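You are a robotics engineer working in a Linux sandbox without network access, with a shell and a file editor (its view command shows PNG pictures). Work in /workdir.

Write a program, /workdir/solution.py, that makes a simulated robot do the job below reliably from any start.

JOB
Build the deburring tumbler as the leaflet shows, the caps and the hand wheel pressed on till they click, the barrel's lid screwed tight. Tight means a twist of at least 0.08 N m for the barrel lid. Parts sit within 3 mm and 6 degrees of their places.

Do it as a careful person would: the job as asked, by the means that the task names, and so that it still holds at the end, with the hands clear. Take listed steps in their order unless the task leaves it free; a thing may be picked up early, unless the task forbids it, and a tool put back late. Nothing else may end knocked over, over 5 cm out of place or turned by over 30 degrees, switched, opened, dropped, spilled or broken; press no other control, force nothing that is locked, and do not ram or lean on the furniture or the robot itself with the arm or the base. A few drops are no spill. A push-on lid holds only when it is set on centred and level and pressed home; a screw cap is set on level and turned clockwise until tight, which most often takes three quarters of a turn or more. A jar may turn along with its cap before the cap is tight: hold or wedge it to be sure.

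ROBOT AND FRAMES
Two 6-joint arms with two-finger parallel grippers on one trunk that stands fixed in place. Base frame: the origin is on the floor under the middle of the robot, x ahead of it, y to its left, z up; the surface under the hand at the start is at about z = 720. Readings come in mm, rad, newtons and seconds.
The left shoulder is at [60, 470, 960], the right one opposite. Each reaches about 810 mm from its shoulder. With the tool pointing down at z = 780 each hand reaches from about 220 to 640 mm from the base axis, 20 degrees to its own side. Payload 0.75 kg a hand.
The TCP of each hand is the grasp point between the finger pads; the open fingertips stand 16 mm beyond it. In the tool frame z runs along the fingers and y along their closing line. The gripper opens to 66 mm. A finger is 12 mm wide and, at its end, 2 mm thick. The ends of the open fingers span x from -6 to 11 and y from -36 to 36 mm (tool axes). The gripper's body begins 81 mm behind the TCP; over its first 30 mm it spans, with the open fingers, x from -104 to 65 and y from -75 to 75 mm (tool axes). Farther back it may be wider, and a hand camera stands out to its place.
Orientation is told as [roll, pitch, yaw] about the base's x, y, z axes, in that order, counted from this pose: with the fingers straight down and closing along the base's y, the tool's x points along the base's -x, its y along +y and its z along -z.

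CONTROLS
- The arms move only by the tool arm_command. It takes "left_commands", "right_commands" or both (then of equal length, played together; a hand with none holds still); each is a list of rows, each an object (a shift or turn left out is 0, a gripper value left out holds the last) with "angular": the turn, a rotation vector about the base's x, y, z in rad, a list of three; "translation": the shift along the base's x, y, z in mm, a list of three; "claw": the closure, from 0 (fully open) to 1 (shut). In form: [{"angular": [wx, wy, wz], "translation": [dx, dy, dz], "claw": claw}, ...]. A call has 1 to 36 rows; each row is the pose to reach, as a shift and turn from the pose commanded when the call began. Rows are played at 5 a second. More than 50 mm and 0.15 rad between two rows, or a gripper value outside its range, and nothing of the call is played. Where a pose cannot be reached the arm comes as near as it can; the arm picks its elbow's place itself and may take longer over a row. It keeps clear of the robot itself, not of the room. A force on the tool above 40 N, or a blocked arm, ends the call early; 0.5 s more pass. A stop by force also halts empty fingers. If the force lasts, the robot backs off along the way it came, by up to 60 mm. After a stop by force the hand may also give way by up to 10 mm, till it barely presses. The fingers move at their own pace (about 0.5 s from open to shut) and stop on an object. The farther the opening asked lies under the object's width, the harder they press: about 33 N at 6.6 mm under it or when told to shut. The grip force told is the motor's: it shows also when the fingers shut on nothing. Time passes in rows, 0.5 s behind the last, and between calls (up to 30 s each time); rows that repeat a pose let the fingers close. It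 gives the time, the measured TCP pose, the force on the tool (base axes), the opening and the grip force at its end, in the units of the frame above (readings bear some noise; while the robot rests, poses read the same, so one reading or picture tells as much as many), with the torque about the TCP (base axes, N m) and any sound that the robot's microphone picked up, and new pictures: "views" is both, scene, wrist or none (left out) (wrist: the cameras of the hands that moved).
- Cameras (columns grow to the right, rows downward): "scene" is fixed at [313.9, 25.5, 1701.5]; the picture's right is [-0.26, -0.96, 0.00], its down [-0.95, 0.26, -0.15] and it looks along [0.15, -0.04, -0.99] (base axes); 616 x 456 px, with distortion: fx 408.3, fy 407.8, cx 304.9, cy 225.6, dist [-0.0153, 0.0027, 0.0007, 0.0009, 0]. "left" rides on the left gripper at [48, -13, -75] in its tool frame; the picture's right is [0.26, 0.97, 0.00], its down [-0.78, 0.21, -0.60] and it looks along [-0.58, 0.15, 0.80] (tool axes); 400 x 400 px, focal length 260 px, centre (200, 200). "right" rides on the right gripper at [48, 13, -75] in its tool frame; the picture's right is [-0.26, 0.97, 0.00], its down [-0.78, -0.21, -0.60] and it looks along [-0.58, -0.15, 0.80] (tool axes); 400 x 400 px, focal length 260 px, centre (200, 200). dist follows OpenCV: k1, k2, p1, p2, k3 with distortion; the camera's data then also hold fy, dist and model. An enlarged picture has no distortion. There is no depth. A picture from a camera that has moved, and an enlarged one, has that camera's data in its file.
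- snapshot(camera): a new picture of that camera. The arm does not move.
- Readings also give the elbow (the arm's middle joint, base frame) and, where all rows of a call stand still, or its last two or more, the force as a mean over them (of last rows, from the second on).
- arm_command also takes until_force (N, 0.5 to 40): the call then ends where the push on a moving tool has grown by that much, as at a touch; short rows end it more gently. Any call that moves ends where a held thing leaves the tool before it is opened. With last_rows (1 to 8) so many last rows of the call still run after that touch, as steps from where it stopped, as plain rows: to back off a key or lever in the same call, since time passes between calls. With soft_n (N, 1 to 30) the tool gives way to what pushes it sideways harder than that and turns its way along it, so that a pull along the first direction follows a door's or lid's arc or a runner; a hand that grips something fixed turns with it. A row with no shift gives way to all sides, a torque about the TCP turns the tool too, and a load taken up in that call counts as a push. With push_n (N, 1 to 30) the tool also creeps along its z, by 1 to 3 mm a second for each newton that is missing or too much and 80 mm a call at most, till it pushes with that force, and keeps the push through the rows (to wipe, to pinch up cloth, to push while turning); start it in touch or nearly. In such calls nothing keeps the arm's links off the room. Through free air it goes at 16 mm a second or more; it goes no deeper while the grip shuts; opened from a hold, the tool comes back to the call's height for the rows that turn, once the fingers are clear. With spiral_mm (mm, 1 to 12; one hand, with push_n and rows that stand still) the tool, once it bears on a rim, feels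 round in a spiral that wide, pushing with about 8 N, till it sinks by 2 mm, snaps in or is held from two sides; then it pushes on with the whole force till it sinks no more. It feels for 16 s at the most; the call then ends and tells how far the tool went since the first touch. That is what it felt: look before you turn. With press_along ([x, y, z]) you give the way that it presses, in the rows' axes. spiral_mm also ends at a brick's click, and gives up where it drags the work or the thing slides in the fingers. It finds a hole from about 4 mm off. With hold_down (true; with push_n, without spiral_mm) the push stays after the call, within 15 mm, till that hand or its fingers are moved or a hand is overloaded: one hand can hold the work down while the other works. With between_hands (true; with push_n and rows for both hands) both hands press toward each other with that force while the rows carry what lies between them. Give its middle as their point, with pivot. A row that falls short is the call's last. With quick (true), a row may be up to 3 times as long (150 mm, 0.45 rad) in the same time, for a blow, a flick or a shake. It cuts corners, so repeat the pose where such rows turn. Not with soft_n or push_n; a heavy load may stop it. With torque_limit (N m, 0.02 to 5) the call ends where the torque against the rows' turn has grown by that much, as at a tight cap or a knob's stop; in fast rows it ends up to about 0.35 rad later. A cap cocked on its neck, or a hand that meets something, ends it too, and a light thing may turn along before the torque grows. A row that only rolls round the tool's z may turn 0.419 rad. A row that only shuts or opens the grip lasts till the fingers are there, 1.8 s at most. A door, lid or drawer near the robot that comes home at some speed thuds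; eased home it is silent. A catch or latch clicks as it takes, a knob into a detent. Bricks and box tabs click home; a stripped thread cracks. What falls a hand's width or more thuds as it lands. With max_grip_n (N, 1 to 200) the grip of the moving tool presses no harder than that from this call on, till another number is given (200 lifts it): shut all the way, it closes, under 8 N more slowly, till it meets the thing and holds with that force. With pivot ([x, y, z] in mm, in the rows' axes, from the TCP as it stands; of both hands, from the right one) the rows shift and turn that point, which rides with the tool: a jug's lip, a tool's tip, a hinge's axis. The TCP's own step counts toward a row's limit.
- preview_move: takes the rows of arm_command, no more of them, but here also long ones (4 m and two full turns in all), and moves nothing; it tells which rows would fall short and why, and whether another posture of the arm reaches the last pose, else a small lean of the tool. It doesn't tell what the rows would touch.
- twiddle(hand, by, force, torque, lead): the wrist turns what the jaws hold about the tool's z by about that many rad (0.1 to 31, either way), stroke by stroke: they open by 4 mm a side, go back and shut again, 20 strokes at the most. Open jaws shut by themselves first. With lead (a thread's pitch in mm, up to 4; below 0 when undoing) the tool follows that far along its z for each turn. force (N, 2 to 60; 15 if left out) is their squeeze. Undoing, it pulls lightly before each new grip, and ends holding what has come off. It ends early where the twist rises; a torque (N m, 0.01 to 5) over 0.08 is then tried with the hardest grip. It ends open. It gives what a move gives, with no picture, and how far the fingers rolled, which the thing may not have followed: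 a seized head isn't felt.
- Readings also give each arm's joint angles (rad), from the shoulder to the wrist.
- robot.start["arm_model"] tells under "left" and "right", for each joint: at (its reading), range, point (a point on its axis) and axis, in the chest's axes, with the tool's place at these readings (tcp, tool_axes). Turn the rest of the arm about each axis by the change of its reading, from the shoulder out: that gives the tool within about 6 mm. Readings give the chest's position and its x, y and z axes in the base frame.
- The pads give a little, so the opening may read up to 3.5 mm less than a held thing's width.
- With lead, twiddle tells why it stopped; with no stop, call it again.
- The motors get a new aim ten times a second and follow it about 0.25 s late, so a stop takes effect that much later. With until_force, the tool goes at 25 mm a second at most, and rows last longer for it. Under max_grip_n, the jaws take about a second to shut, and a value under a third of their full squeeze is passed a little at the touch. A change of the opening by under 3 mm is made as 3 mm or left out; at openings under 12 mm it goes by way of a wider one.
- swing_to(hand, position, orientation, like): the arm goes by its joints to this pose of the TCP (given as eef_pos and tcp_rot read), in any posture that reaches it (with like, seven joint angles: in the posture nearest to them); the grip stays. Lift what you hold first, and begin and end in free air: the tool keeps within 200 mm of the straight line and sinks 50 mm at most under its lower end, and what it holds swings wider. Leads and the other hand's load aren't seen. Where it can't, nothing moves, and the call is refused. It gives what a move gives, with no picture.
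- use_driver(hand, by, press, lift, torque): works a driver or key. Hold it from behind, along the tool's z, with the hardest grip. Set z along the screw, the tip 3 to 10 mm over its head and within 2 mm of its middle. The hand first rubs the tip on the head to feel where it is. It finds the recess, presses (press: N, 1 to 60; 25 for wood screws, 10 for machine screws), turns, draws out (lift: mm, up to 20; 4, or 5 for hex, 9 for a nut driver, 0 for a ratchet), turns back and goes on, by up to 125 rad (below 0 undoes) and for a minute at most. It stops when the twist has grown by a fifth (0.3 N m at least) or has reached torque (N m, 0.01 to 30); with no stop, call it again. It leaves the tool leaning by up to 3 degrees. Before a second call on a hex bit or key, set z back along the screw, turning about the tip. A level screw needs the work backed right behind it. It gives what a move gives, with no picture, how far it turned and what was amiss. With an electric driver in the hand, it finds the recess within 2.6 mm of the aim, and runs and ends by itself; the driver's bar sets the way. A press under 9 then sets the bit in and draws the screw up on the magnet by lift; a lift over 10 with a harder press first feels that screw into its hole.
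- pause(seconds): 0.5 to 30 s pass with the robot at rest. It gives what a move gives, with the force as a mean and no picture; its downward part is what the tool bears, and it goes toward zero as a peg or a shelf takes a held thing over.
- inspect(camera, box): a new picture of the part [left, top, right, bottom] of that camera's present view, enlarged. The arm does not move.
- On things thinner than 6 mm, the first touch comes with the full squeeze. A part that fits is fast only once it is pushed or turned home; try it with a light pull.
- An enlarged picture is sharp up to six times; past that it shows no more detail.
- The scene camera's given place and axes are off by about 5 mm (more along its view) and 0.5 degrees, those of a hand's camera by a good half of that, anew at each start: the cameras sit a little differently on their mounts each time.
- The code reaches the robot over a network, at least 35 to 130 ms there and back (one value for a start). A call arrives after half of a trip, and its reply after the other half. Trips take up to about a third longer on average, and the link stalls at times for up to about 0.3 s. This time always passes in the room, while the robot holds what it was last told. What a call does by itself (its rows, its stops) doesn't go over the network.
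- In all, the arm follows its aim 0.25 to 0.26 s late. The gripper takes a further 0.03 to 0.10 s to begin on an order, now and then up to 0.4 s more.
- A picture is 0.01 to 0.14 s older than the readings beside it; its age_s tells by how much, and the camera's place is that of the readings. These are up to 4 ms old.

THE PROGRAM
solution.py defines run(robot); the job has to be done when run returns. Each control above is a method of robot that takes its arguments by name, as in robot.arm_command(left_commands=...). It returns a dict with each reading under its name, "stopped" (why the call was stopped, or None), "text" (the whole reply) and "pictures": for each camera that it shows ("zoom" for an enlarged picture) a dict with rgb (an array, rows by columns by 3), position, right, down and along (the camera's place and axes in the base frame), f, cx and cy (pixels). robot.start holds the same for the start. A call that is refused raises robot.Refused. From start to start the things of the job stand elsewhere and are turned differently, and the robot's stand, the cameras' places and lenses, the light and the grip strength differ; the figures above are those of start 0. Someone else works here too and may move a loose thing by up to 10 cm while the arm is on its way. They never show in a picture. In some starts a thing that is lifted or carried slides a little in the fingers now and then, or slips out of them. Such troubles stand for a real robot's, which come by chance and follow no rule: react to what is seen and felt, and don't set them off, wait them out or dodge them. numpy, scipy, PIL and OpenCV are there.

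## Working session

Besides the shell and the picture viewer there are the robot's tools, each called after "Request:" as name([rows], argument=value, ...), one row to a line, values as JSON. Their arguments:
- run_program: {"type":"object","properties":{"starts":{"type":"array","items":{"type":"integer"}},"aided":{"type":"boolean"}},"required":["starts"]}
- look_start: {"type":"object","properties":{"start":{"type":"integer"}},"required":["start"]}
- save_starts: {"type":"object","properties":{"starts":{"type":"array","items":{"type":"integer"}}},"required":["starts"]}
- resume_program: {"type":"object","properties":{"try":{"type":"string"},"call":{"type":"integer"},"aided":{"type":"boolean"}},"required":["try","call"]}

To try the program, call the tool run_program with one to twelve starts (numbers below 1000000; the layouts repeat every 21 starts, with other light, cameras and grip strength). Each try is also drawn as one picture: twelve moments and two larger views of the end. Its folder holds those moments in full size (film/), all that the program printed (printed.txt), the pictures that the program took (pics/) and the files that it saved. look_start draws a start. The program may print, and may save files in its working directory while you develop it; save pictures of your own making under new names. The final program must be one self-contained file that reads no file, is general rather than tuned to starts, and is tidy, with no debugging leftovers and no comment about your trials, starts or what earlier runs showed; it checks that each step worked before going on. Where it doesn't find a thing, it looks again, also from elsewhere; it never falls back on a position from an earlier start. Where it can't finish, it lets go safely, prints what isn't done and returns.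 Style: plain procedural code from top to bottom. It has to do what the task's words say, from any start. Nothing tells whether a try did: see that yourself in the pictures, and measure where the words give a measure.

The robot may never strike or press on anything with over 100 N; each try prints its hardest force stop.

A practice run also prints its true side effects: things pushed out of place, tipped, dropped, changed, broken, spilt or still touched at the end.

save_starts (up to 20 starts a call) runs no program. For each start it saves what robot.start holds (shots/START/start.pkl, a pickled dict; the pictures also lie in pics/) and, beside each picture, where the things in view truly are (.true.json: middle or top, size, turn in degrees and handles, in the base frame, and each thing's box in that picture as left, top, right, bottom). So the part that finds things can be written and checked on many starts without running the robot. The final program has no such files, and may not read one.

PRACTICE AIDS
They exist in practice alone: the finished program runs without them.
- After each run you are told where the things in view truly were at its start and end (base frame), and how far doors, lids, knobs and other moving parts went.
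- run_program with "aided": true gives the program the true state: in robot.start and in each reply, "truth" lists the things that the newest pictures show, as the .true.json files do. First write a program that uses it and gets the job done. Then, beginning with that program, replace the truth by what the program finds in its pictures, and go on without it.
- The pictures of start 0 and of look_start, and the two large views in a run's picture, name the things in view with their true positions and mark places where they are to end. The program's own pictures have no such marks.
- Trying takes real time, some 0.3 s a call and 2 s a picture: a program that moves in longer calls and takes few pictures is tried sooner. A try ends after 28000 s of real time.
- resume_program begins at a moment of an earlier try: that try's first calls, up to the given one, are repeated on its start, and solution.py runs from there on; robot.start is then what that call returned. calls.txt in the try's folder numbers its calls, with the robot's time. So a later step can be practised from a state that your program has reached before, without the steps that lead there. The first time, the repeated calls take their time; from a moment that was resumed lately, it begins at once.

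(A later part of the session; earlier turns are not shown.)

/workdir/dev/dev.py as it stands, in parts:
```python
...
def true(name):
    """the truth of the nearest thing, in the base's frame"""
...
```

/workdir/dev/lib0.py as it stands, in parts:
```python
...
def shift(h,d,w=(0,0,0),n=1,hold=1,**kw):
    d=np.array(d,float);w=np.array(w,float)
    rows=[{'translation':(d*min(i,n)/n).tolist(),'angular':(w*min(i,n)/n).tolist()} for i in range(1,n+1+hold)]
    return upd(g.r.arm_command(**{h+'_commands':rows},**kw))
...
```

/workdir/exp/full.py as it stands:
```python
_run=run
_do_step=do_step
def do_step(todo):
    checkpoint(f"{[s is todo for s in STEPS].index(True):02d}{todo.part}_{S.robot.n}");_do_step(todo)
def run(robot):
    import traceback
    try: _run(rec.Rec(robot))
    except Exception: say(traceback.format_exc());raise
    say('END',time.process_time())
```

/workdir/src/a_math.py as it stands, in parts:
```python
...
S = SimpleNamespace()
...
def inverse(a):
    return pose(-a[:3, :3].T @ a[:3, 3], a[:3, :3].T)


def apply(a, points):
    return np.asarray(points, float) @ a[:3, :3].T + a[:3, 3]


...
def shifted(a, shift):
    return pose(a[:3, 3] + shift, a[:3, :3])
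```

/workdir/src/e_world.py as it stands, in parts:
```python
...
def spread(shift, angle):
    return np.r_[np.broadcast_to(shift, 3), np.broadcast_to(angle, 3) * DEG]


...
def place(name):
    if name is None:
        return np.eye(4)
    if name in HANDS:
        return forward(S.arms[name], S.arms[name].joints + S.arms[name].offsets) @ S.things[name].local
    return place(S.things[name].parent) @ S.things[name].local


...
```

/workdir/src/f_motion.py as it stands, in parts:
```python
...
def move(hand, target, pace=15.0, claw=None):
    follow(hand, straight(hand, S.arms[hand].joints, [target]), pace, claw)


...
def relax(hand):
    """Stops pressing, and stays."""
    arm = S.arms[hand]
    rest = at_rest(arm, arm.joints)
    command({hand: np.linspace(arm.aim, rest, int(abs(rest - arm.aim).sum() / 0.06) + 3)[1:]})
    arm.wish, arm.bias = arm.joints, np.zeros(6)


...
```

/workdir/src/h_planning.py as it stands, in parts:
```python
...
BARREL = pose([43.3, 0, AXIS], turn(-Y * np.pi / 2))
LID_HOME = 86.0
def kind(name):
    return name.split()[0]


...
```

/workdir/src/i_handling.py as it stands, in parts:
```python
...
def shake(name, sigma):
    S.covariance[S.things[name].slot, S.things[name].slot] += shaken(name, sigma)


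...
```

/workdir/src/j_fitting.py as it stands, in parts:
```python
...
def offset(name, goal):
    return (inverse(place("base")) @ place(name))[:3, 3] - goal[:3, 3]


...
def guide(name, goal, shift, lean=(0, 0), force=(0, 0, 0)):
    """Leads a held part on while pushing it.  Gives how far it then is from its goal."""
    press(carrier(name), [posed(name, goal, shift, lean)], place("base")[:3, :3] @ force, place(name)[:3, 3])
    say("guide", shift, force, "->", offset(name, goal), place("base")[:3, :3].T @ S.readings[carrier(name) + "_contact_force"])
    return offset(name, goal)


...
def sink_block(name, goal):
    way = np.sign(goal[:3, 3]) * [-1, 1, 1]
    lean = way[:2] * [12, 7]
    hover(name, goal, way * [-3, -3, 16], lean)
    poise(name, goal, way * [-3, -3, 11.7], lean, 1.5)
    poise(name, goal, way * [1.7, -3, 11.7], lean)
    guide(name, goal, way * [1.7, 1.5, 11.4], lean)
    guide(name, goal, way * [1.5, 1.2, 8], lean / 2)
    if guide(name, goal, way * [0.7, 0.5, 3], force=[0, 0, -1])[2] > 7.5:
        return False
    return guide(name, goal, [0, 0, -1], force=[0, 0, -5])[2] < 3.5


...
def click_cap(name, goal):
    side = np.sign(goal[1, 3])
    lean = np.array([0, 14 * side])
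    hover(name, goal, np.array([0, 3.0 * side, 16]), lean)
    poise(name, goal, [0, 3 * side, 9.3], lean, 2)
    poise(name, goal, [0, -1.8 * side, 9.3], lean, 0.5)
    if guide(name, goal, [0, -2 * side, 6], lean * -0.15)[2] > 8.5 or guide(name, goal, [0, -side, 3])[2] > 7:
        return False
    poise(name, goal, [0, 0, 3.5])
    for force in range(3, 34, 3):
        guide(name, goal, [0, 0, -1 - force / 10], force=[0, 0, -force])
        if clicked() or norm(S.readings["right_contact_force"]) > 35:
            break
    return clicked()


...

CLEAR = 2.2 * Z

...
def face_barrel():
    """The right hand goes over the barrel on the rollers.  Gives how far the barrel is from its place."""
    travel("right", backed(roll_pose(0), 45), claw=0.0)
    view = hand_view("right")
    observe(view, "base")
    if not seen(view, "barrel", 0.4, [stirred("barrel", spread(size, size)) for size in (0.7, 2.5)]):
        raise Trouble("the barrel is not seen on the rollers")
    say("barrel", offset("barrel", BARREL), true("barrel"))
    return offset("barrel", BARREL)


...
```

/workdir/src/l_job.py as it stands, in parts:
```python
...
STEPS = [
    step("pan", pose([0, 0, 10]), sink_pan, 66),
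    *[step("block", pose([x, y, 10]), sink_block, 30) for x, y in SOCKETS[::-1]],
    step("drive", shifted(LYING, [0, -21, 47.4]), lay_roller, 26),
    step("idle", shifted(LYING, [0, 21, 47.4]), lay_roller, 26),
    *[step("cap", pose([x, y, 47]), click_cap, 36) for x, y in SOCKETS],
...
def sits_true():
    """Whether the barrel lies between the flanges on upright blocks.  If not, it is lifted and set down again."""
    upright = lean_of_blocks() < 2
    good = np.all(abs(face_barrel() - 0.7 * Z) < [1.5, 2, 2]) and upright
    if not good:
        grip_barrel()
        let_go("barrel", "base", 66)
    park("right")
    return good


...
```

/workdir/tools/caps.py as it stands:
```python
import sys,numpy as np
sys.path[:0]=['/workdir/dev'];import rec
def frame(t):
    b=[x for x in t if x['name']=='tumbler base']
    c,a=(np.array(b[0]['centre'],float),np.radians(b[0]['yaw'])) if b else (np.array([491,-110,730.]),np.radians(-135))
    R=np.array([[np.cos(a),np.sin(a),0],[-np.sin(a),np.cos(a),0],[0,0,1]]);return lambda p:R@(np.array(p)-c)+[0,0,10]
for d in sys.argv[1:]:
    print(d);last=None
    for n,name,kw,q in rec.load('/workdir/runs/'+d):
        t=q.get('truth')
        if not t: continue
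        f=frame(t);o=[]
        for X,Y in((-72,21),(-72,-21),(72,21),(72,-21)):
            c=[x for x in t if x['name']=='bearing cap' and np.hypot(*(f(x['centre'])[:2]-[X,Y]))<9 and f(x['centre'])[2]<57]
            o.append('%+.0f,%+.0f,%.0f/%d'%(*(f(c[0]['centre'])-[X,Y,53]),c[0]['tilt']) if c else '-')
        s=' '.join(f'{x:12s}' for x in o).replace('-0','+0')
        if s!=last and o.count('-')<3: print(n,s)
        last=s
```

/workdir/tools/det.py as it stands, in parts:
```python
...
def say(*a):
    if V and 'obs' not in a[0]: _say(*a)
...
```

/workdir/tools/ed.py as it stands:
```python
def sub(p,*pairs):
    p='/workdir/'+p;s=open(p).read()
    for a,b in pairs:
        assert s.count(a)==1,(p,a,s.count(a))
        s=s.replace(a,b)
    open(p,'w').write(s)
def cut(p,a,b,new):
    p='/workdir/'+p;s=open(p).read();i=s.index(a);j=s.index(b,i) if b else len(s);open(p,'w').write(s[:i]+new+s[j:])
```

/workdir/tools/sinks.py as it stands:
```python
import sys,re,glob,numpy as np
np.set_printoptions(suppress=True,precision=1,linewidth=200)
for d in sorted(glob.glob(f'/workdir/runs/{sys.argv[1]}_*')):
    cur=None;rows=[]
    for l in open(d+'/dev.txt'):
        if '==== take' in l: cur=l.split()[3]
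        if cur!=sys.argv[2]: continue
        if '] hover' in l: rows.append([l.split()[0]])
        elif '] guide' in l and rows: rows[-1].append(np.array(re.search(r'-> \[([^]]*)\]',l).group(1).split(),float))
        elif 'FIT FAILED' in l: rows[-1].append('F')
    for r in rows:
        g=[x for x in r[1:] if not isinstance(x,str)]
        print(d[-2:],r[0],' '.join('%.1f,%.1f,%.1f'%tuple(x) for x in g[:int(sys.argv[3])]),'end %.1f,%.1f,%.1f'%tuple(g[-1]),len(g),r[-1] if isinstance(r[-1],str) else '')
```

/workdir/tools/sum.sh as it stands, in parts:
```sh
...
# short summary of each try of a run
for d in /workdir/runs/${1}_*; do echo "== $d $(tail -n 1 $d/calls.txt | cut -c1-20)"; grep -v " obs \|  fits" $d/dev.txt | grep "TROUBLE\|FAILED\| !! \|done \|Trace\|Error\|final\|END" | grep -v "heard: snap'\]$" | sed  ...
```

```bash
cd /workdir && sed -n 70,84p src/b_shapes.py; python3 tools/tr.py 039_start39 371 415 cap | cut -c1-200 | awk 'NR%1==0' | head -48; cat tools/tr.py
```

```text
                  for end in (-1, 1)]
    return make_shape(edges, [corners([-8, -12, 0], [8, 12, floor]), corners([-8, -12, 0], [8, -slot, 46]),
                              corners([-8, slot, 0], [8, 12, 46])], tint="pale", crease=0.5)


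def cap_shape(length=10.85, width=14.85, leg=12.25, lip=6.4):
    edges = [rectangle([0, 0, 11.9], length, width, Z), uprights(length, width, 0, 11.9, 0.7)]
    for side in (-1, 1):
        edges += [line([-length, side * width, 0], [length, side * width, 0], side * Y, -Z),
                  line([side * length, -leg, lip], [side * length, leg, lip], side * X, -Z, 0.6)]
        edges += [line([end * length, side * leg, 0], [end * length, side * leg, lip], end * X, -side * Y, 0.6)
                  for end in (-1, 1)]
    return make_shape(edges, [corners([-11, -15, lip], [11, 15, 12]), corners([-11, -15, 0], [11, -leg, 12]),
                              corners([-11, leg, 0], [11, 15, 12])], tint="orange")

371 snap cap [ 188.8 -143.5    6. ] y-159.0 t0 | cap [  86.3 -149.9    6. ] y-102.0 t0 | cap [-73.5  21.2  53. ] y45.0 t0 | cap [-72.8 -24.7  70. ] y-134.0 t14
372 arm_ cap [ 188.8 -143.5    6. ] y-159.0 t0 | cap [  86.3 -149.9    6. ] y-102.0 t0 | cap [-73.5  21.2  53. ] y45.0 t0 | cap [-72.8 -24.7  68. ] y-135.0 t14
373 arm_ cap [ 188.8 -143.5    6. ] y-159.0 t0 | cap [  86.3 -149.9    6. ] y-102.0 t0 | cap [-73.5  21.2  53. ] y45.0 t0 | cap [-74.2 -24.7  65. ] y-135.0 t14
374 arm_ cap [ 188.8 -143.5    6. ] y-159.0 t0 | cap [  86.3 -149.9    6. ] y-102.0 t0 | cap [-73.5  21.2  53. ] y45.0 t0 | cap [-72.8 -24.7  61. ] y-135.0 t14
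375 arm_ cap [ 188.8 -143.5    6. ] y-159.0 t0 | cap [  86.3 -149.9    6. ] y-102.0 t0 | cap [-73.5  21.2  53. ] y45.0 t0 | cap [-73.5 -24.   63. ] y-135.0 t14
376 arm_ cap [ 188.8 -143.5    6. ] y-159.0 t0 | cap [  86.3 -149.9    6. ] y-102.0 t0 | cap [-73.5  21.2  53. ] y45.0 t0 | cap [-74.2 -24.7  64. ] y-135.0 t14
377 arm_ cap [ 188.8 -143.5    6. ] y-159.0 t0 | cap [  86.3 -149.9    6. ] y-102.0 t0 | cap [-73.5  21.2  53. ] y45.0 t0 | cap [-72.1 -25.5  61. ] y-135.0 t14
378 arm_ cap [ 188.8 -143.5    6. ] y-159.0 t0 | cap [  86.3 -149.9    6. ] y-102.0 t0 | cap [-73.5  21.2  53. ] y45.0 t0 | cap [-72.8 -21.9  62. ] y-135.0 t14
379 arm_ cap [ 188.8 -143.5    6. ] y-159.0 t0 | cap [  86.3 -149.9    6. ] y-102.0 t0 | cap [-72.8  21.9  53. ] y45.0 t0 | cap [-70.7 -21.2  59. ] y-135.0 t14
380 arm_ cap [ 188.8 -143.5    6. ] y-159.0 t0 | cap [  86.3 -149.9    6. ] y-102.0 t0 | cap [-72.8  21.9  53. ] y45.0 t0 | cap [-71.4 -20.5  59. ] y-135.0 t14
382 arm_ cap [ 188.8 -143.5    6. ] y-159.0 t0 | cap [  86.3 -149.9    6. ] y-102.0 t0 | cap [-72.8  21.9  53. ] y45.0 t0 | cap [-72.1 -21.2  59. ] y-135.0 t14
383 arm_ cap [ 188.8 -143.5    6. ] y-159.0 t0 | cap [  86.3 -149.9    6. ] y-102.0 t0 | cap [-72.8  21.9  53. ] y45.0 t0 | cap [-72.8 -20.5  60. ] y-135.0 t14
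384 arm_ cap [ 188.8 -143.5    6. ] y-159.0 t0 | cap [  86.3 -149.9    6. ] y-102.0 t0 | cap [-72.8  21.9  53. ] y45.0 t0 | cap [-74.2 -17.7  62. ] y-135.0 t2
385 arm_ cap [ 188.8 -143.5    6. ] y-159.0 t0 | cap [  86.3 -149.9    6. ] y-102.0 t0 | cap [-72.8  21.9  53. ] y45.0 t0 | cap [-75.  -18.4  62. ] y-135.0 t2
386 arm_ cap [ 188.8 -143.5    6. ] y-159.0 t0 | cap [  86.3 -149.9    6. ] y-102.0 t0 | cap [-72.8  21.9  53. ] y45.0 t0 | cap [-75.  -18.4  75. ] y-135.0 t2
387 arm_ cap [ 188.8 -143.5    6. ] y-159.0 t0 | cap [  86.3 -149.9    6. ] y-102.0 t0 | cap [-72.8  21.9  53. ] y45.0 t0 | cap [-74.2 -23.3  94. ] y-135.0 t14
389 arm_ cap [ 188.8 -143.5    6. ] y-159.0 t0 | cap [  86.3 -149.9    6. ] y-102.0 t0 | cap [-72.8  21.9  53. ] y45.0 t0 | cap [-73.5 -24.   71. ] y-134.0 t14
391 arm_ cap [ 188.8 -143.5    6. ] y-159.0 t0 | cap [  86.3 -149.9    6. ] y-102.0 t0 | cap [-72.8  21.9  53. ] y45.0 t0 | cap [-74.2 -24.7  70. ] y-134.0 t14
392 arm_ cap [ 188.8 -143.5    6. ] y-159.0 t0 | cap [  86.3 -149.9    6. ] y-102.0 t0 | cap [-72.8  21.9  53. ] y45.0 t0 | cap [-73.5 -25.5  69. ] y-134.0 t14
393 arm_ cap [ 188.8 -143.5    6. ] y-159.0 t0 | cap [  86.3 -149.9    6. ] y-102.0 t0 | cap [-72.8  21.9  53. ] y45.0 t0 | cap [-72.1 -25.5  63. ] y-134.0 t14
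394 arm_ cap [ 188.8 -143.5    6. ] y-159.0 t0 | cap [  86.3 -149.9    6. ] y-102.0 t0 | cap [-72.8  21.9  53. ] y45.0 t0 | cap [-71.4 -26.2  62. ] y-134.0 t14
395 arm_ cap [ 188.8 -143.5    6. ] y-159.0 t0 | cap [  86.3 -149.9    6. ] y-102.0 t0 | cap [-72.8  21.9  53. ] y45.0 t0 | cap [-72.8 -21.9  61. ] y-134.0 t14
396 arm_ cap [ 188.8 -143.5    6. ] y-159.0 t0 | cap [  86.3 -149.9    6. ] y-102.0 t0 | cap [-72.8  21.9  53. ] y45.0 t0 | cap [-72.8 -20.5  62. ] y-134.0 t14
397 arm_ cap [ 188.8 -143.5    6. ] y-159.0 t0 | cap [  86.3 -149.9    6. ] y-102.0 t0 | cap [-72.8  21.9  53. ] y45.0 t0 | cap [-73.5 -18.4  62. ] y-135.0 t3
398 arm_ cap [ 188.8 -143.5    6. ] y-159.0 t0 | cap [  86.3 -149.9    6. ] y-102.0 t0 | cap [-72.8  21.9  53. ] y45.0 t0 | cap [-74.2 -17.7  62. ] y-135.0 t3
399 arm_ cap [ 188.8 -143.5    6. ] y-159.0 t0 | cap [  86.3 -149.9    6. ] y-102.0 t0 | cap [-72.8  21.9  53. ] y45.0 t0 | cap [-75.7 -17.7  78. ] y-135.0 t3
400 arm_ cap [ 188.8 -143.5    6. ] y-159.0 t0 | cap [  86.3 -149.9    6. ] y-102.0 t0 | cap [-72.8  21.9  53. ] y45.0 t0 | cap [-70.  -26.2  87. ] y-134.0 t14
401 snap cap [ 188.8 -143.5    6. ] y-159.0 t0 | cap [  86.3 -149.9    6. ] y-102.0 t0 | cap [-72.8  21.9  53. ] y45.0 t0 | cap [-69.3 -25.5  87. ] y-134.0 t14
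402 arm_ cap [ 188.8 -143.5    6. ] y-159.0 t0 | cap [  86.3 -149.9    6. ] y-102.0 t0 | cap [-72.8  21.9  53. ] y45.0 t0 | cap [-72.1 -25.5  70. ] y-134.0 t14
405 arm_ cap [ 188.8 -143.5    6. ] y-159.0 t0 | cap [  86.3 -149.9    6. ] y-102.0 t0 | cap [-72.8  21.9  53. ] y45.0 t0 | cap [-72.1 -25.5  69. ] y-134.0 t14
406 arm_ cap [ 188.8 -143.5    6. ] y-159.0 t0 | cap [  86.3 -149.9    6. ] y-102.0 t0 | cap [-72.8  21.9  53. ] y45.0 t0 | cap [-71.4 -24.7  63. ] y-134.0 t14
407 arm_ cap [ 188.8 -143.5    6. ] y-159.0 t0 | cap [  86.3 -149.9    6. ] y-102.0 t0 | cap [-72.8  21.9  53. ] y45.0 t0 | cap [-72.8 -24.7  61. ] y-134.0 t14
408 arm_ cap [ 188.8 -143.5    6. ] y-159.0 t0 | cap [  86.3 -149.9    6. ] y-102.0 t0 | cap [-72.8  21.9  53. ] y45.0 t0 | cap [-72.1 -25.5  61. ] y-134.0 t14
410 arm_ cap [ 188.8 -143.5    6. ] y-159.0 t0 | cap [  86.3 -149.9    6. ] y-102.0 t0 | cap [-72.8  21.9  53. ] y45.0 t0 | cap [-71.4 -24.7  61. ] y-134.0 t14
411 arm_ cap [ 188.8 -143.5    6. ] y-159.0 t0 | cap [  86.3 -149.9    6. ] y-102.0 t0 | cap [-72.8  21.9  53. ] y45.0 t0 | cap [-72.1 -22.6  62. ] y-134.0 t14
412 arm_ cap [ 188.8 -143.5    6. ] y-159.0 t0 | cap [  86.3 -149.9    6. ] y-102.0 t0 | cap [-72.8  21.9  53. ] y45.0 t0 | cap [-71.4 -21.9  61. ] y-134.0 t14
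413 arm_ cap [ 188.8 -143.5    6. ] y-159.0 t0 | cap [  86.3 -149.9    6. ] y-102.0 t0 | cap [-72.8  21.9  53. ] y45.0 t0 | cap [-72.1 -21.2  62. ] y-134.0 t14
414 arm_ cap [ 188.8 -143.5    6. ] y-159.0 t0 | cap [  86.3 -149.9    6. ] y-102.0 t0 | cap [-72.8  21.9  53. ] y45.0 t0 | cap [-73.5 -18.4  62. ] y-135.0 t3
415 arm_ cap [ 188.8 -143.5    6. ] y-159.0 t0 | cap [  86.3 -149.9    6. ] y-102.0 t0 | cap [-72.8  21.9  53. ] y45.0 t0 | cap [-74.2 -17.7  63. ] y-135.0 t3
"""truth of some things in the base's frame over some calls"""
import sys;sys.path.insert(0,'/workdir/dev')
import rec,numpy as np
np.set_printoptions(suppress=True,precision=1,linewidth=200)
d,a,b=sys.argv[1],int(sys.argv[2]),int(sys.argv[3]);names=sys.argv[4:]
c,s=np.cos(np.radians(-135)),np.sin(np.radians(-135));M=np.array([[c,s,0],[-s,c,0],[0,0,1]]);last=None
for n,name,kw,q in rec.load('/workdir/runs/'+d):
    if a<=n<=b:
        o=' | '.join(f"{t['name'].split()[-1] if 'roller' not in t['name'] else t['name'][:5]} {M@(np.array(t['centre'])-[491,-110,720])} y{t['yaw']} t{t['tilt']}" for t in q.get('truth') or [] if any(t['name'].endswith(x) or t['name'].startswith(x+' r') for x in names))
        if o!=last: print(n,name[:4],o,*[l for l in q['text'].split('\n') if l.startswith('heard')])
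        last=o
```

```bash
cd /workdir && cat > /tmp/e.py <<'EOF'
exec(open('/workdir/tools/ed.py').read())
J='src/j_fitting.py'
sub(J,('''    poise(name, goal, way * [-3, -3, 11.7], lean, 1.5)
    poise(name, goal, way * [1.7, -3, 11.7], lean)
    guide(name, goal, way * [1.7, 1.5, 11.4], lean)
    guide(name, goal, way * [1.5, 1.2, 8], lean / 2)
''','''    poise(name, goal, way * [-3, -3, 11.7], lean, 1.5)
    guide(name, goal, way * [-3, 2.5, 11.5], lean)
    guide(name, goal, way * [2, 2.5, 11.2], lean)
    guide(name, goal, way * [1.7, 2, 8], lean / 2)
'''),
('''    if guide(name, goal, [0, -2 * side, 6], lean * -0.15)[2] > 8.5 or''','''    guide(name, goal, [0, -1.8 * side, 7.3], lean / 2)
    if guide(name, goal, [0, -1.8 * side, 5.5], lean * -0.15)[2] > 8.3 or'''),
('CLEAR = 2.2 * Z','CLEAR = np.array([-0.8, 0, 1.7])'),
('''Gives how far the barrel is from its place."""''','''Gives how far the barrel's ends are from their places."""'''),
('''    say("barrel", offset("barrel", BARREL), true("barrel"))
    return offset("barrel", BARREL)
''','''    ends = [[0, 0, 0], [0, 0, LID_HOME]]
    say("barrel", offset("barrel", BARREL), (apply(inverse(place("base")) @ place("barrel"), ends) - apply(BARREL, ends))[1], true("barrel"))
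    return apply(inverse(place("base")) @ place("barrel"), ends) - apply(BARREL, ends)
'''))
sub('src/l_job.py',('< [1.5, 2, 2]) and upright','< [2.5, 2.2, 2]) and upright'))
EOF
python3 /tmp/e.py; grep -n "def apply" -A4 src/a_math.py; cat > exp/rep.py <<'EOF'
class Again(Exception): pass
_poise=poise
def poise(name,goal,shift,*a,**k):
    if kind(name)=='cap' and shift[2]==3.5 and S.reps>0: raise Again()
    _poise(name,goal,shift,*a,**k)
_fit_held=fit_held
def fit_held(todo,name,goal):
    if todo.part in('block','cap'):
        for S.reps in (2,1):
            try: ok=todo.fit(name,goal)
            except Again: ok=True
            if not ok: say('FIT FAILED',name)
            relax('right');move('right',shifted(place('right'),Z*18));shake(name, spread([0.7, 0.1, 0.7], [0.2, 5, 0.2]))
        S.reps=0
    _fit_held(todo,name,goal)
del STEPS[11:]
def sits_true(): return True
EOF
python3 tools/build.py exp/rep.py exp/full.py; for s in 35 36 37 38 39 40; do n=$(grep "checkpoint 13" runs/039_start$s/dev.txt | head -1 | tr -d '[]' | cut -d' ' -f1); echo $s; python3 tools/caps.py 039_start$s | awk -v n=$n 'NR>1 && $1>=n' | grep -E "/([3-9]|1[0-9])" | head -5; done
```

```text
46:def apply(a, points):
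47-    return np.asarray(points, float) @ a[:3, :3].T + a[:3, 3]
48-
49-
50-def unit(vector):
35
36
37
38
39
675 -1,+1,0/0    +0,-3,1/5    -1,+0,0/0    -1,+0,0/0   
676 -1,+1,0/0    -1,-2,1/4    -1,+0,0/0    -1,+0,0/0   
682 -1,+1,0/1    -1,-2,1/3    -1,+0,0/0    -1,-1,0/0   
40
589 +0,+0,0/0    -2,+0,0/0    +0,+0,0/0    -1,-2,1/4   
603 +0,+0,0/0    -1,-1,0/0    +0,+0,0/0    -1,-2,1/3   
```

Request:
run_program(starts=[42,43,44,45], aided=true)

```text
start 42: the program ran to its end; ended at 1143 s after 852 calls; force stops 0; side effects: none; picture: runs/040_start42/film.png
truly, at the start (base frame, mm): chip pan middle [379.0, -64.0, 730.0], turned -126.0 degrees; bearing block middle [683.0, 98.0, 743.0], turned -109.0 degrees; bearing block middle [523.0, 125.0, 743.0], turned -179.0 degrees; bearing block middle [619.0, 89.0, 743.0], turned -125.0 degrees; bearing block middle [457.0, 10.0, 743.0], turned -121.0 degrees; drive roller middle [603.0, -161.0, 740.0], turned 140.0 degrees; idle roller middle [649.0, -185.0, 740.0], turned 140.0 degrees; tumbler barrel middle [656.0, -2.0, 769.0], turned 37.0 degrees; bearing cap middle [267.0, -239.0, 726.0], turned -147.0 degrees; bearing cap middle [300.0, -119.0, 726.0], turned -108.0 degrees; bearing cap middle [317.0, -218.0, 726.0], turned -96.0 degrees; bearing cap middle [376.0, -181.0, 726.0], turned -143.0 degrees; hand wheel middle [364.0, -267.0, 729.0], turned 16.0 degrees; barrel lid middle [534.0, -290.0, 727.0], turned 32.0 degrees; tumbler base middle [491.0, -110.0, 730.0], turned -135.0 degrees; leaflet middle [710.0, -328.0, 853.0], turned -135.0 degrees
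truly, at the end (base frame, mm): chip pan middle [490.0, -110.0, 740.0], turned -135.0 degrees; bearing block middle [528.0, -44.0, 753.0], turned -135.0 degrees; bearing block middle [558.0, -74.0, 753.0], turned -135.0 degrees; bearing block middle [426.0, -146.0, 753.0], turned -135.0 degrees; bearing block middle [456.0, -175.0, 753.0], turned -135.0 degrees; drive roller middle [470.0, -103.0, 767.0], turned 135.0 degrees; idle roller middle [506.0, -124.0, 767.0], turned 135.0 degrees; tumbler barrel middle [656.0, -2.0, 769.0], turned 37.0 degrees; bearing cap middle [456.0, -175.0, 773.0], turned 45.0 degrees; bearing cap middle [426.0, -146.0, 773.0], turned -135.0 degrees; bearing cap middle [528.0, -44.0, 773.0], turned 45.0 degrees; bearing cap middle [558.0, -74.0, 773.0], turned -135.0 degrees; hand wheel middle [364.0, -267.0, 729.0], turned 16.0 degrees; barrel lid middle [534.0, -290.0, 727.0], turned 32.0 degrees; leaflet middle [710.0, -328.0, 853.0], turned -135.0 degrees; tumbler base middle [491.0, -110.0, 730.0], turned -135.0 degrees
Trouble: the block 3 does not go into its place
The tumbler is built.

start 43: the program ran to its end; ended at 1292 s after 876 calls; force stops 0; side effects: none; picture: runs/040_start43/film.png
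truly, at the start (base frame, mm): chip pan middle [417.0, -24.0, 730.0], turned -139.0 degrees; bearing block middle [493.0, 60.0, 743.0], turned -160.0 degrees; bearing block middle [559.0, 113.0, 743.0], turned -155.0 degrees; bearing block middle [637.0, 132.0, 743.0], turned -101.0 degrees; bearing block middle [538.0, 42.0, 743.0], turned -110.0 degrees; drive roller middle [602.0, -129.0, 740.0], turned 135.0 degrees; idle roller middle [645.0, -157.0, 740.0], turned 135.0 degrees; tumbler barrel middle [628.0, 3.0, 769.0], turned 65.0 degrees; bearing cap middle [288.0, -267.0, 726.0], turned -162.0 degrees; bearing cap middle [324.0, -89.0, 726.0], turned -145.0 degrees; bearing cap middle [239.0, -138.0, 726.0], turned -129.0 degrees; bearing cap middle [331.0, -206.0, 726.0], turned -167.0 degrees; hand wheel middle [390.0, -230.0, 729.0], turned 65.0 degrees; barrel lid middle [475.0, -296.0, 727.0], turned 62.0 degrees; tumbler base middle [491.0, -110.0, 730.0], turned -135.0 degrees; leaflet middle [669.0, -332.0, 853.0], turned -137.0 degrees
truly, at the end (base frame, mm): chip pan middle [491.0, -110.0, 740.0], turned -135.0 degrees; bearing block middle [557.0, -73.0, 753.0], turned -135.0 degrees; bearing block middle [528.0, -44.0, 753.0], turned -135.0 degrees; bearing block middle [426.0, -145.0, 753.0], turned -135.0 degrees; bearing block middle [455.0, -175.0, 753.0], turned -135.0 degrees; drive roller middle [469.0, -103.0, 767.0], turned 135.0 degrees; idle roller middle [506.0, -124.0, 767.0], turned 135.0 degrees; tumbler barrel middle [628.0, 3.0, 769.0], turned 65.0 degrees; bearing cap middle [557.0, -73.0, 773.0], turned 45.0 degrees; bearing cap middle [455.0, -175.0, 773.0], turned -135.0 degrees; bearing cap middle [239.0, -138.0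, 726.0], turned -129.0 degrees; bearing cap middle [528.0, -44.0, 773.0], turned -135.0 degrees; hand wheel middle [390.0, -230.0, 729.0], turned 65.0 degrees; barrel lid middle [475.0, -296.0, 727.0], turned 62.0 degrees; leaflet middle [669.0, -332.0, 853.0], turned -137.0 degrees; tumbler base middle [491.0, -110.0, 730.0], turned -135.0 degrees
Trouble: the pan is not seen at its place
Trouble: no cap is to be seen
Trouble: no cap is to be seen
Trouble: no cap is to be seen
Trouble: no cap is to be seen
Trouble: no cap is to be seen
Trouble: no cap is to be seen
Not done: cap

start 44: the program ran to its end; ended at 1224 s after 948 calls; force stops 0; side effects: none; picture: runs/040_start44/film.png
truly, at the start (base frame, mm): chip pan middle [447.0, 34.0, 730.0], turned -132.0 degrees; bearing block middle [553.0, 174.0, 743.0], turned -95.0 degrees; bearing block middle [511.0, 107.0, 743.0], turned -152.0 degrees; bearing block middle [602.0, 86.0, 743.0], turned -123.0 degrees; bearing block middle [557.0, 53.0, 743.0], turned -154.0 degrees; drive roller middle [624.0, -113.0, 740.0], turned 134.0 degrees; idle roller middle [667.0, -142.0, 740.0], turned 134.0 degrees; tumbler barrel middle [611.0, -21.0, 769.0], turned 23.0 degrees; bearing cap middle [249.0, -185.0, 726.0], turned -130.0 degrees; bearing cap middle [268.0, -125.0, 726.0], turned -130.0 degrees; bearing cap middle [352.0, -59.0, 726.0], turned -165.0 degrees; bearing cap middle [305.0, -105.0, 726.0], turned -134.0 degrees; hand wheel middle [350.0, -253.0, 729.0], turned 40.0 degrees; barrel lid middle [439.0, -277.0, 727.0], turned 7.0 degrees; tumbler base middle [491.0, -110.0, 730.0], turned -135.0 degrees; leaflet middle [710.0, -328.0, 853.0], turned -135.0 degrees
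truly, at the end (base frame, mm): chip pan middle [490.0, -110.0, 740.0], turned -135.0 degrees; bearing block middle [557.0, -73.0, 753.0], turned -135.0 degrees; bearing block middle [528.0, -44.0, 753.0], turned -135.0 degrees; bearing block middle [426.0, -145.0, 753.0], turned -135.0 degrees; bearing block middle [456.0, -175.0, 753.0], turned -135.0 degrees; drive roller middle [469.0, -103.0, 767.0], turned 135.0 degrees; idle roller middle [506.0, -124.0, 767.0], turned 135.0 degrees; tumbler barrel middle [611.0, -21.0, 769.0], turned 23.0 degrees; bearing cap middle [557.0, -73.0, 773.0], turned -135.0 degrees; bearing cap middle [426.0, -145.0, 773.0], turned 45.0 degrees; bearing cap middle [528.0, -44.0, 773.0], turned -135.0 degrees; bearing cap middle [456.0, -175.0, 773.0], turned -135.0 degrees; hand wheel middle [350.0, -253.0, 729.0], turned 40.0 degrees; barrel lid middle [439.0, -277.0, 727.0], turned 7.0 degrees; leaflet middle [710.0, -328.0, 853.0], turned -135.0 degrees; tumbler base middle [491.0, -110.0, 730.0], turned -135.0 degrees
Trouble: the pan has slid in the fingers
Trouble: the block 3 has slid in the fingers
The tumbler is built.

start 45: the program ran to its end; ended at 1016 s after 791 calls; force stops 0; side effects: none; picture: runs/040_start45/film.png
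truly, at the start (base frame, mm): chip pan middle [430.0, -8.0, 730.0], turned -131.0 degrees; bearing block middle [564.0, 188.0, 743.0], turned -124.0 degrees; bearing block middle [559.0, 124.0, 743.0], turned -124.0 degrees; bearing block middle [494.0, 49.0, 743.0], turned -128.0 degrees; bearing block middle [515.0, 82.0, 743.0], turned -104.0 degrees; drive roller middle [583.0, -188.0, 740.0], turned 138.0 degrees; idle roller middle [627.0, -213.0, 740.0], turned 138.0 degrees; tumbler barrel middle [668.0, -62.0, 769.0], turned 80.0 degrees; bearing cap middle [241.0, -203.0, 726.0], turned -177.0 degrees; bearing cap middle [333.0, -40.0, 726.0], turned -140.0 degrees; bearing cap middle [291.0, -82.0, 726.0], turned -125.0 degrees; bearing cap middle [335.0, -110.0, 726.0], turned -161.0 degrees; hand wheel middle [386.0, -250.0, 729.0], turned 21.0 degrees; barrel lid middle [346.0, -299.0, 727.0], turned 53.0 degrees; tumbler base middle [491.0, -110.0, 730.0], turned -135.0 degrees; roller rest middle [608.0, -196.0, 731.0], turned -132.0 degrees
truly, at the end (base frame, mm): chip pan middle [490.0, -110.0, 740.0], turned -135.0 degrees; bearing block middle [557.0, -73.0, 753.0], turned -135.0 degrees; drive roller middle [470.0, -103.0, 767.0], turned 135.0 degrees; idle roller middle [506.0, -124.0, 767.0], turned 135.0 degrees; tumbler barrel middle [668.0, -62.0, 769.0], turned 80.0 degrees; bearing cap middle [528.0, -44.0, 773.0], turned 45.0 degrees; bearing cap middle [426.0, -146.0, 773.0], turned -135.0 degrees; bearing cap middle [455.0, -175.0, 773.0], turned -135.0 degrees; bearing cap middle [557.0, -73.0, 773.0], turned 45.0 degrees; hand wheel middle [386.0, -250.0, 729.0], turned 21.0 degrees; barrel lid middle [346.0, -299.0, 727.0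], turned 53.0 degrees; leaflet middle [710.0, -328.0, 853.0], turned -135.0 degrees; tumbler base middle [491.0, -110.0, 730.0], turned -135.0 degrees; roller rest middle [609.0, -196.0, 731.0], turned -132.0 degrees
Trouble: the cap 4 is not between the fingers
The tumbler is built.
```

```bash
cd /workdir && python3 tools/sinks.py 040 block 4 | cut -c1-110; python3 tools/sinks.py 040 cap 4 | grep -c .; python3 tools/sinks.py 040 cap 5 | grep F; grep -h "TROUBLE" runs/040_*/dev.txt
```

```text
42 [121] 3.5,3.5,13.1 4.0,-0.6,10.9 -0.1,-0.1,10.5 0.2,0.1,6.5 end 0.4,0.4,0.2 6 
42 [135] 3.2,3.0,12.6 2.7,-0.5,11.4 -0.7,-0.4,11.0 -0.0,-0.2,7.1 end 0.5,0.1,0.7 6 
42 [149] 2.8,2.2,13.5 2.8,-0.2,11.3 -0.3,-0.2,10.7 -0.0,-0.2,6.5 end 0.6,0.2,0.3 6 
42 [178] 3.9,-3.3,13.1 2.1,0.0,11.6 -0.6,-0.1,10.7 0.1,-0.1,6.3 end 0.3,0.4,0.2 6 
42 [192] 2.9,-2.8,13.1 3.0,0.4,11.2 -1.0,0.1,11.0 -0.3,0.1,7.7 end 1.1,0.2,0.1 6 
42 [206] 2.7,-2.5,14.5 2.4,0.9,12.0 -1.1,1.1,12.2 -1.6,1.1,10.9 end -2.2,1.4,9.5 5 F
42 [223] 3.6,-2.7,13.8 2.7,0.7,11.5 -0.9,0.3,11.5 -0.6,0.4,9.0 end 0.3,0.6,0.1 6 
42 [271] -4.2,3.7,14.3 -3.5,-0.7,11.7 1.0,-0.7,11.8 0.6,-0.7,10.6 end -0.1,-0.1,-0.4 6 
42 [286] -3.5,3.8,13.5 -2.3,-1.3,12.1 0.8,-1.4,12.1 0.4,-1.6,10.9 end -1.6,-1.2,9.2 5 F
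42 [302] -2.3,3.9,13.6 -3.7,-1.6,12.4 1.2,-1.8,12.2 0.1,-2.2,10.8 end -1.4,-2.1,9.2 5 F
42 [317] -2.1,4.2,14.1 -2.6,-0.4,11.5 1.3,-1.1,11.8 1.1,-1.5,10.9 end -1.4,-1.4,9.3 5 F
42 [333] -1.0,3.4,12.5 -1.4,-0.5,10.3 1.3,-0.9,12.2 0.9,-1.2,10.9 end -1.6,-1.3,9.4 5 F
42 [387] -3.3,3.4,14.4 -3.2,-0.4,12.1 0.8,-0.5,12.1 -0.1,-0.1,10.2 end -0.4,-0.3,0.1 6 
42 [402] -3.3,4.1,14.4 -3.7,-1.8,12.5 0.6,-1.9,12.7 0.5,-2.0,11.3 end -1.8,-1.9,9.9 5 F
42 [416] -1.7,3.7,12.8 -2.3,-0.5,10.9 0.6,-0.6,12.1 0.0,-0.4,10.9 end 0.0,-0.2,0.3 6 
42 [466] -1.7,-3.1,12.1 -2.6,0.6,12.0 1.2,0.6,12.6 -0.4,1.9,11.5 end -2.2,1.6,10.0 5 F
42 [478] -3.9,-3.8,14.5 -3.1,0.1,10.8 0.1,0.6,11.8 0.1,0.6,11.3 end 0.0,-0.4,0.1 6 
42 [492] -4.5,-2.5,15.3 -3.4,0.1,11.6 1.2,1.5,12.5 0.1,1.6,11.3 end -2.5,1.6,9.8 5 F
42 [505] -2.0,-3.3,13.1 -2.9,0.4,11.4 1.1,1.1,12.6 0.0,0.6,11.0 end 0.3,-0.1,0.3 6 
43 [170] 4.1,3.1,12.8 3.0,-0.2,11.2 0.2,-0.2,11.2 -0.1,0.8,6.5 end -0.3,1.4,-0.7 6 
43 [184] 4.1,2.9,13.0 2.2,0.2,10.3 -0.1,0.0,10.4 -0.2,0.9,6.5 end -0.1,1.1,-0.4 6 
43 [198] 3.5,2.8,13.5 3.5,-0.2,11.8 -1.9,-1.6,12.1 -3.3,-2.3,11.0 end -4.2,-1.7,9.8 5 F
43 [215] 3.8,3.0,11.8 4.4,0.3,10.4 0.2,0.3,10.6 -0.3,0.9,6.3 end 0.1,1.1,-0.7 6 
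43 [263] 4.2,-3.2,10.8 1.8,1.5,12.1 -1.2,1.0,11.6 -1.4,1.4,10.3 end -1.9,2.1,8.9 5 F
43 [276] 2.7,-3.0,13.6 2.2,0.8,11.2 -0.6,0.7,11.0 -0.4,0.9,6.9 end -0.3,0.9,-0.6 6 
43 [293] 4.0,-3.2,12.6 2.5,0.7,10.9 -0.6,0.7,10.3 -0.3,0.8,5.8 end -0.5,0.8,-0.8 6 
43 [344] -2.5,2.3,12.3 -1.8,-0.0,9.8 0.7,-0.3,11.1 1.3,-0.3,8.5 end 0.7,-0.2,-0.9 6 
43 [357] -1.8,3.0,12.4 -1.0,-0.0,9.3 0.6,-0.3,11.5 0.7,-0.6,8.0 end 0.7,-0.6,-0.9 6 
43 [370] -2.5,3.5,12.7 -2.0,-0.3,10.5 0.8,-0.1,10.9 0.9,-0.6,9.2 end 0.4,-0.8,-1.0 6 
43 [424] -2.6,-2.5,12.3 -3.1,0.5,10.6 0.3,0.3,11.2 0.5,-0.0,8.3 end 0.9,0.2,-0.6 6 
43 [436] -3.3,-3.7,13.1 -3.9,0.4,11.1 0.7,0.7,12.0 0.8,-0.0,8.4 end 0.0,-0.3,-0.7 6 
43 [453] -2.9,-3.9,13.4 -3.7,1.4,12.6 0.1,0.4,11.4 0.2,0.4,7.7 end 0.1,0.0,-0.8 6 
44 [209] 4.0,3.3,13.0 3.9,-0.7,11.1 -0.5,-0.5,11.2 0.2,0.2,6.2 end 0.5,0.3,0.5 6 
44 [227] 5.0,2.3,12.1 3.0,-0.8,11.0 -0.2,-0.6,10.3 0.4,-0.4,6.0 end 0.7,0.1,0.6 6 
44 [242] 5.1,2.4,10.8 2.5,-1.0,12.2 -1.6,-1.1,12.3 -2.2,-0.9,11.0 end -3.4,-0.4,9.7 5 F
44 [255] 3.4,2.7,12.5 4.0,-0.6,10.5 -0.5,-0.5,11.1 -0.2,-0.4,6.4 end 0.5,0.2,0.5 6 
44 [347] 2.9,-2.2,13.1 1.9,0.2,11.2 -0.8,0.1,11.1 0.1,0.2,6.2 end 0.3,0.4,0.3 6 
44 [363] 3.4,-2.8,13.4 1.7,0.2,11.4 -0.7,-0.1,10.4 -0.3,0.2,6.8 end 0.2,0.4,0.2 6 
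44 [377] 2.0,-3.5,13.1 1.9,0.6,11.5 -1.0,0.5,11.0 -0.5,0.5,6.6 end 0.4,0.2,0.2 6 
44 [425] -3.1,2.2,13.1 -3.1,-0.5,11.5 0.3,-0.4,10.3 -0.4,-0.0,9.9 end -0.9,0.2,0.7 6 
44 [440] -3.8,3.2,14.1 -2.5,-0.2,10.5 0.3,-0.2,11.8 -0.3,-0.3,10.4 end -1.4,-0.2,0.5 6 
44 [454] -3.3,3.5,12.8 -3.5,-0.8,12.4 1.2,-1.4,12.5 -0.6,-2.1,11.7 end -3.7,-1.6,10.2 5 F
44 [470] -2.5,3.5,13.6 -2.7,-0.3,10.5 0.5,-0.5,11.7 -0.2,-0.2,11.0 end -1.0,-0.1,0.6 6 
44 [518] -2.2,-3.7,13.2 -3.1,0.5,11.4 0.5,0.5,12.2 -1.1,2.0,11.9 end -3.0,1.7,10.5 5 F
44 [532] -3.1,-5.1,13.0 -3.5,0.3,11.6 0.3,0.4,12.1 -0.4,-0.1,10.9 end -0.8,-0.4,0.6 6 
44 [546] -2.9,-3.4,12.4 -3.3,0.2,12.0 1.1,0.9,13.0 -0.6,0.0,10.5 end -0.6,-0.7,0.7 6 
45 [99] 2.8,4.1,13.4 3.1,-0.5,11.3 -0.2,-0.3,10.0 -0.5,0.4,6.7 end 0.0,-0.3,-0.3 6 
45 [114] 3.4,3.5,12.8 3.0,-0.2,11.0 -0.0,-0.3,10.7 -0.1,0.2,6.5 end 0.0,-0.6,-0.2 6 
45 [133] 3.5,4.1,12.1 3.0,0.1,10.6 0.1,-0.2,9.9 -0.1,0.1,6.3 end 0.3,-0.4,-0.0 6 
45 [182] 3.1,-3.2,13.5 3.2,-0.1,11.0 -0.5,-0.2,10.3 -0.7,0.3,8.8 end 0.2,-0.6,-0.6 6 
45 [197] 3.2,-2.3,13.4 2.8,0.2,11.1 -0.4,0.0,9.8 0.0,-0.0,6.5 end 0.3,-0.4,-0.7 6 
45 [212] 4.1,-2.8,12.2 3.5,0.5,10.4 -0.3,0.2,10.2 -0.3,0.2,6.7 end -0.3,0.1,-0.5 6 
45 [263] -3.1,3.7,12.8 -2.5,-0.8,10.9 0.4,-1.0,12.0 0.6,-1.0,9.2 end 0.7,-1.1,-0.5 6 
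45 [281] -3.2,4.2,13.3 -2.9,-0.8,10.7 0.3,-0.9,12.1 0.7,-0.9,9.8 end 0.4,-0.9,-0.5 6 
45 [299] -2.1,4.2,12.7 -3.9,-1.1,12.2 1.1,-1.4,12.8 0.5,-1.0,9.2 end 0.8,-1.4,-0.5 6 
45 [350] -3.0,-2.9,12.8 -2.8,-0.5,10.5 0.2,-0.2,11.8 0.3,-0.6,8.4 end 0.5,-0.3,-0.2 6 
45 [365] -2.1,-3.3,11.6 -3.0,-0.3,10.6 0.4,-0.3,11.5 0.3,-0.1,8.8 end 0.3,-0.7,-0.5 6 
45 [381] -3.4,-3.6,13.0 -2.2,-0.4,10.4 0.3,-0.3,11.5 0.3,-0.3,8.8 end 0.8,-0.7,-0.4 6 
45
[343] TROUBLE the block 3 does not go into its place
[102] TROUBLE the pan is not seen at its place
[746] TROUBLE no cap is to be seen
[774] TROUBLE no cap is to be seen
[799] TROUBLE no cap is to be seen
[824] TROUBLE no cap is to be seen
[849] TROUBLE no cap is to be seen
[874] TROUBLE no cap is to be seen
[98] TROUBLE the pan has slid in the fingers
[299] TROUBLE the block 3 has slid in the fingers
[455] TROUBLE the cap 4 is not between the fingers
```

```bash
cd /workdir && grep -v " obs " runs/040_start43/dev.txt | awk -F'[][]' '$2<=140' | sed 's/np.float64//g' | cut -c1-220 | head -60
```

```text
[12] pan [ -10.31 -112.68   20.  ] 6071 1.5425478594427133
[13] drive [-65.28  93.26  20.  ] 1568 1.1060402390725796
[14] idle [-73.34 144.35  20.  ] 2684 1.3796525401901465
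[15] idle [-354.47   95.55   20.  ] 2172 0.18378011805837818
[16] idle [-347.39    0.06   20.  ] 1656 0.2957281032171044
[17] idle [145.8    9.21  20.  ] 1358 0.14534437726490212
[18] idle [-115.75 -116.4    20.  ] 1328 0.4308534802178585
[19] idle [-136.79  -70.47   20.  ] 1244 0.2980427060439045
[20] idle [-201.32 -108.07   20.  ] 1187 0.3734852412752594
[21] idle [-272.33  -63.95   20.  ] 1101 0.21754675270305357
[22] wheel [-348.19   -0.24   20.  ] 1643 0.4456532617595935
[23] wheel [145.79   9.2   20.  ] 1358 1.775135790170161
[24] wheel [128.81 110.41  20.  ] 936 1.1567497052081448
[25] lid [128.81 110.39  20.  ] 936 1.8528876042081823
[26] cap [166.21 -53.41  20.  ] 1059 1.892729752050112
[27] cap [  90.12 -138.4    20.  ] 1013 1.8968974281882371
[28] cap [234.18 -36.65  20.  ] 897 1.908751619019609
[29] block [-354.5    95.5    19.99] 2173 0.306850905973608
[30] block [-115.74 -116.44   20.  ] 1328 1.8369520748830548
[31] block [-136.79  -70.5    20.  ] 1244 1.8777631123280742
[32] block [-201.32 -108.11   20.  ] 1187 1.8591074538485455
[33] block [-272.34  -64.     19.99] 1101 1.859045678218834
[34] block [-419.33   68.07   19.99] 776 0.6591698188536846
[35] block [1052.25   -5.95   20.03] 342 0.14638361817936296
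[36] block [1107.55 -108.45   20.03] 105 0.06461114383726752
[58] track barrel 1 0.67 [(1.69), (1.69), (1.69), (1.69), (1.69), (1.69), (1.69), (1.69), (1.69), (1.69)]
[58] track barrel 1 0.64 [(1.27), (1.35), (1.27), (1.26), (1.25), (1.29), (1.19), (1.24), (1.3), (1.3)]
[58] tracked barrel 1.69 [-175.1    17.92   -0.01    0.01    0.01 -169.4 ] TRUE tumbler barrel [-176.8   17.    49. ] yaw 65.0 tilt 0 base [491.0, -110.0, 730.0] -135.0
[65] track cap 4 3 0.54 [(0.2), (0.31), (0.39), (0.36), (0.35)]
[65] track cap 4 3 0.53 [(0.23), (0.22), (0.23), (0.23), (0.25)]
[65] track cap 4 3 0.5 [(0.28), (0.38), (0.26), (0.3), (0.25)]
[65] track cap 4 3 0.51 [(0.18), (0.16), (0.14), (0.17), (0.2)]
[67] cap [-117.39   58.52   20.  ] 349 0.8323758813268352
[70] cap [ -5.98 119.36  20.01] 349 0.5872419967150666
[73] cap [-110.2    72.78   20.  ] 272 1.0440356403778568
[73] cap [-117.12  116.44   20.  ] 232 0.9735141863253743
[74] survey [] [('barrel', '[-175.71   17.91   -0.01    0.01    0.01 -169.41]'), ('pan', '[  -8.49 -112.93   -0.02    0.01    0.01  176.24]'), ('drive', '[-76.13  92.94  20.01 127.2   -0.21 127.19]'), ('idle', '[-76.17 1
[74] checkpoint 00pan_74
[74] ==== take pan right False 57 3.3 [  -8.49 -112.93   -0.02    0.01    0.01  176.24]
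[87] hold pan True [-3.08 -0.12  2.88 -0.05  0.68 -0.21]
[89] hold pan True [-3.17 -0.08  2.93 -0.1   0.6  -0.33]
[91] hold pan True [-3.15 -0.    2.96 -0.3   0.83 -0.41]
[92] hover [ 5.92  3.26 15.48]
[93] guide [6, 3.5, 9] (0, 0, 0) -> [7.63 3.95 9.34] [ 5.51 -0.13  5.6 ]
[94] guide [6, 3.5, 8] [0, 0, -3] -> [6.52 4.23 9.21] [-0.92 -0.5  12.1 ]
[95] guide [4.2, -1.5, 7.5] [0, -2.5, -3.5] -> [ 5.04 -0.12  5.92] [8.41 3.06 6.4 ]
[96] guide [-4.2, -1.5, 7] [-1, -2.5, -3.5] -> [-2.56 -0.29  4.48] [13.85  3.14  7.1 ]
[97] guide [-2, -1, 3] [0, -1, -3.5] -> [-1.69  0.03  2.47] [-13.01   1.25  -0.8 ]
[98] guide [0, 0, -1] [0, 0, -5] -> [-1.2   0.36 -0.48] [-14.5    0.89   0.6 ]
[102] in place pan 0.9518661816094653 1.48 [-2.54  0.27  6.56 -0.25 -1.49  0.13]
[102] TROUBLE the pan is not seen at its place
[107] in place pan 0.9606189571882713 0.23 [ 0.58 -0.3  10.37 -0.28 -0.26 -0.36]
[123] track cap 4 1 0.23 [(0.57), (0.54), (0.42), (0.46), (0.01)]
[123] track cap 4 1 0.23 [(0.56), (0.57), (0.23), (0.18), (0.23)]
[123] track cap 4 1 0.23 [(0.54), (0.58), (0.65), (0.38), (0.33)]
[123] track cap 4 1 0.23 [(0.55), (0.67), (0.69), (0.68), (0.46)]
[125] cap [-117.75   57.7    19.98] 376 0.8054648160802953
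[128] cap [ -6.25 114.58  20.  ] 244 0.5536877580914298
[131] cap [-111.36   72.09   19.99] 297 0.9594398100319728
[131] cap [-115.76  115.62   19.99] 232 0.9490892252337958
```

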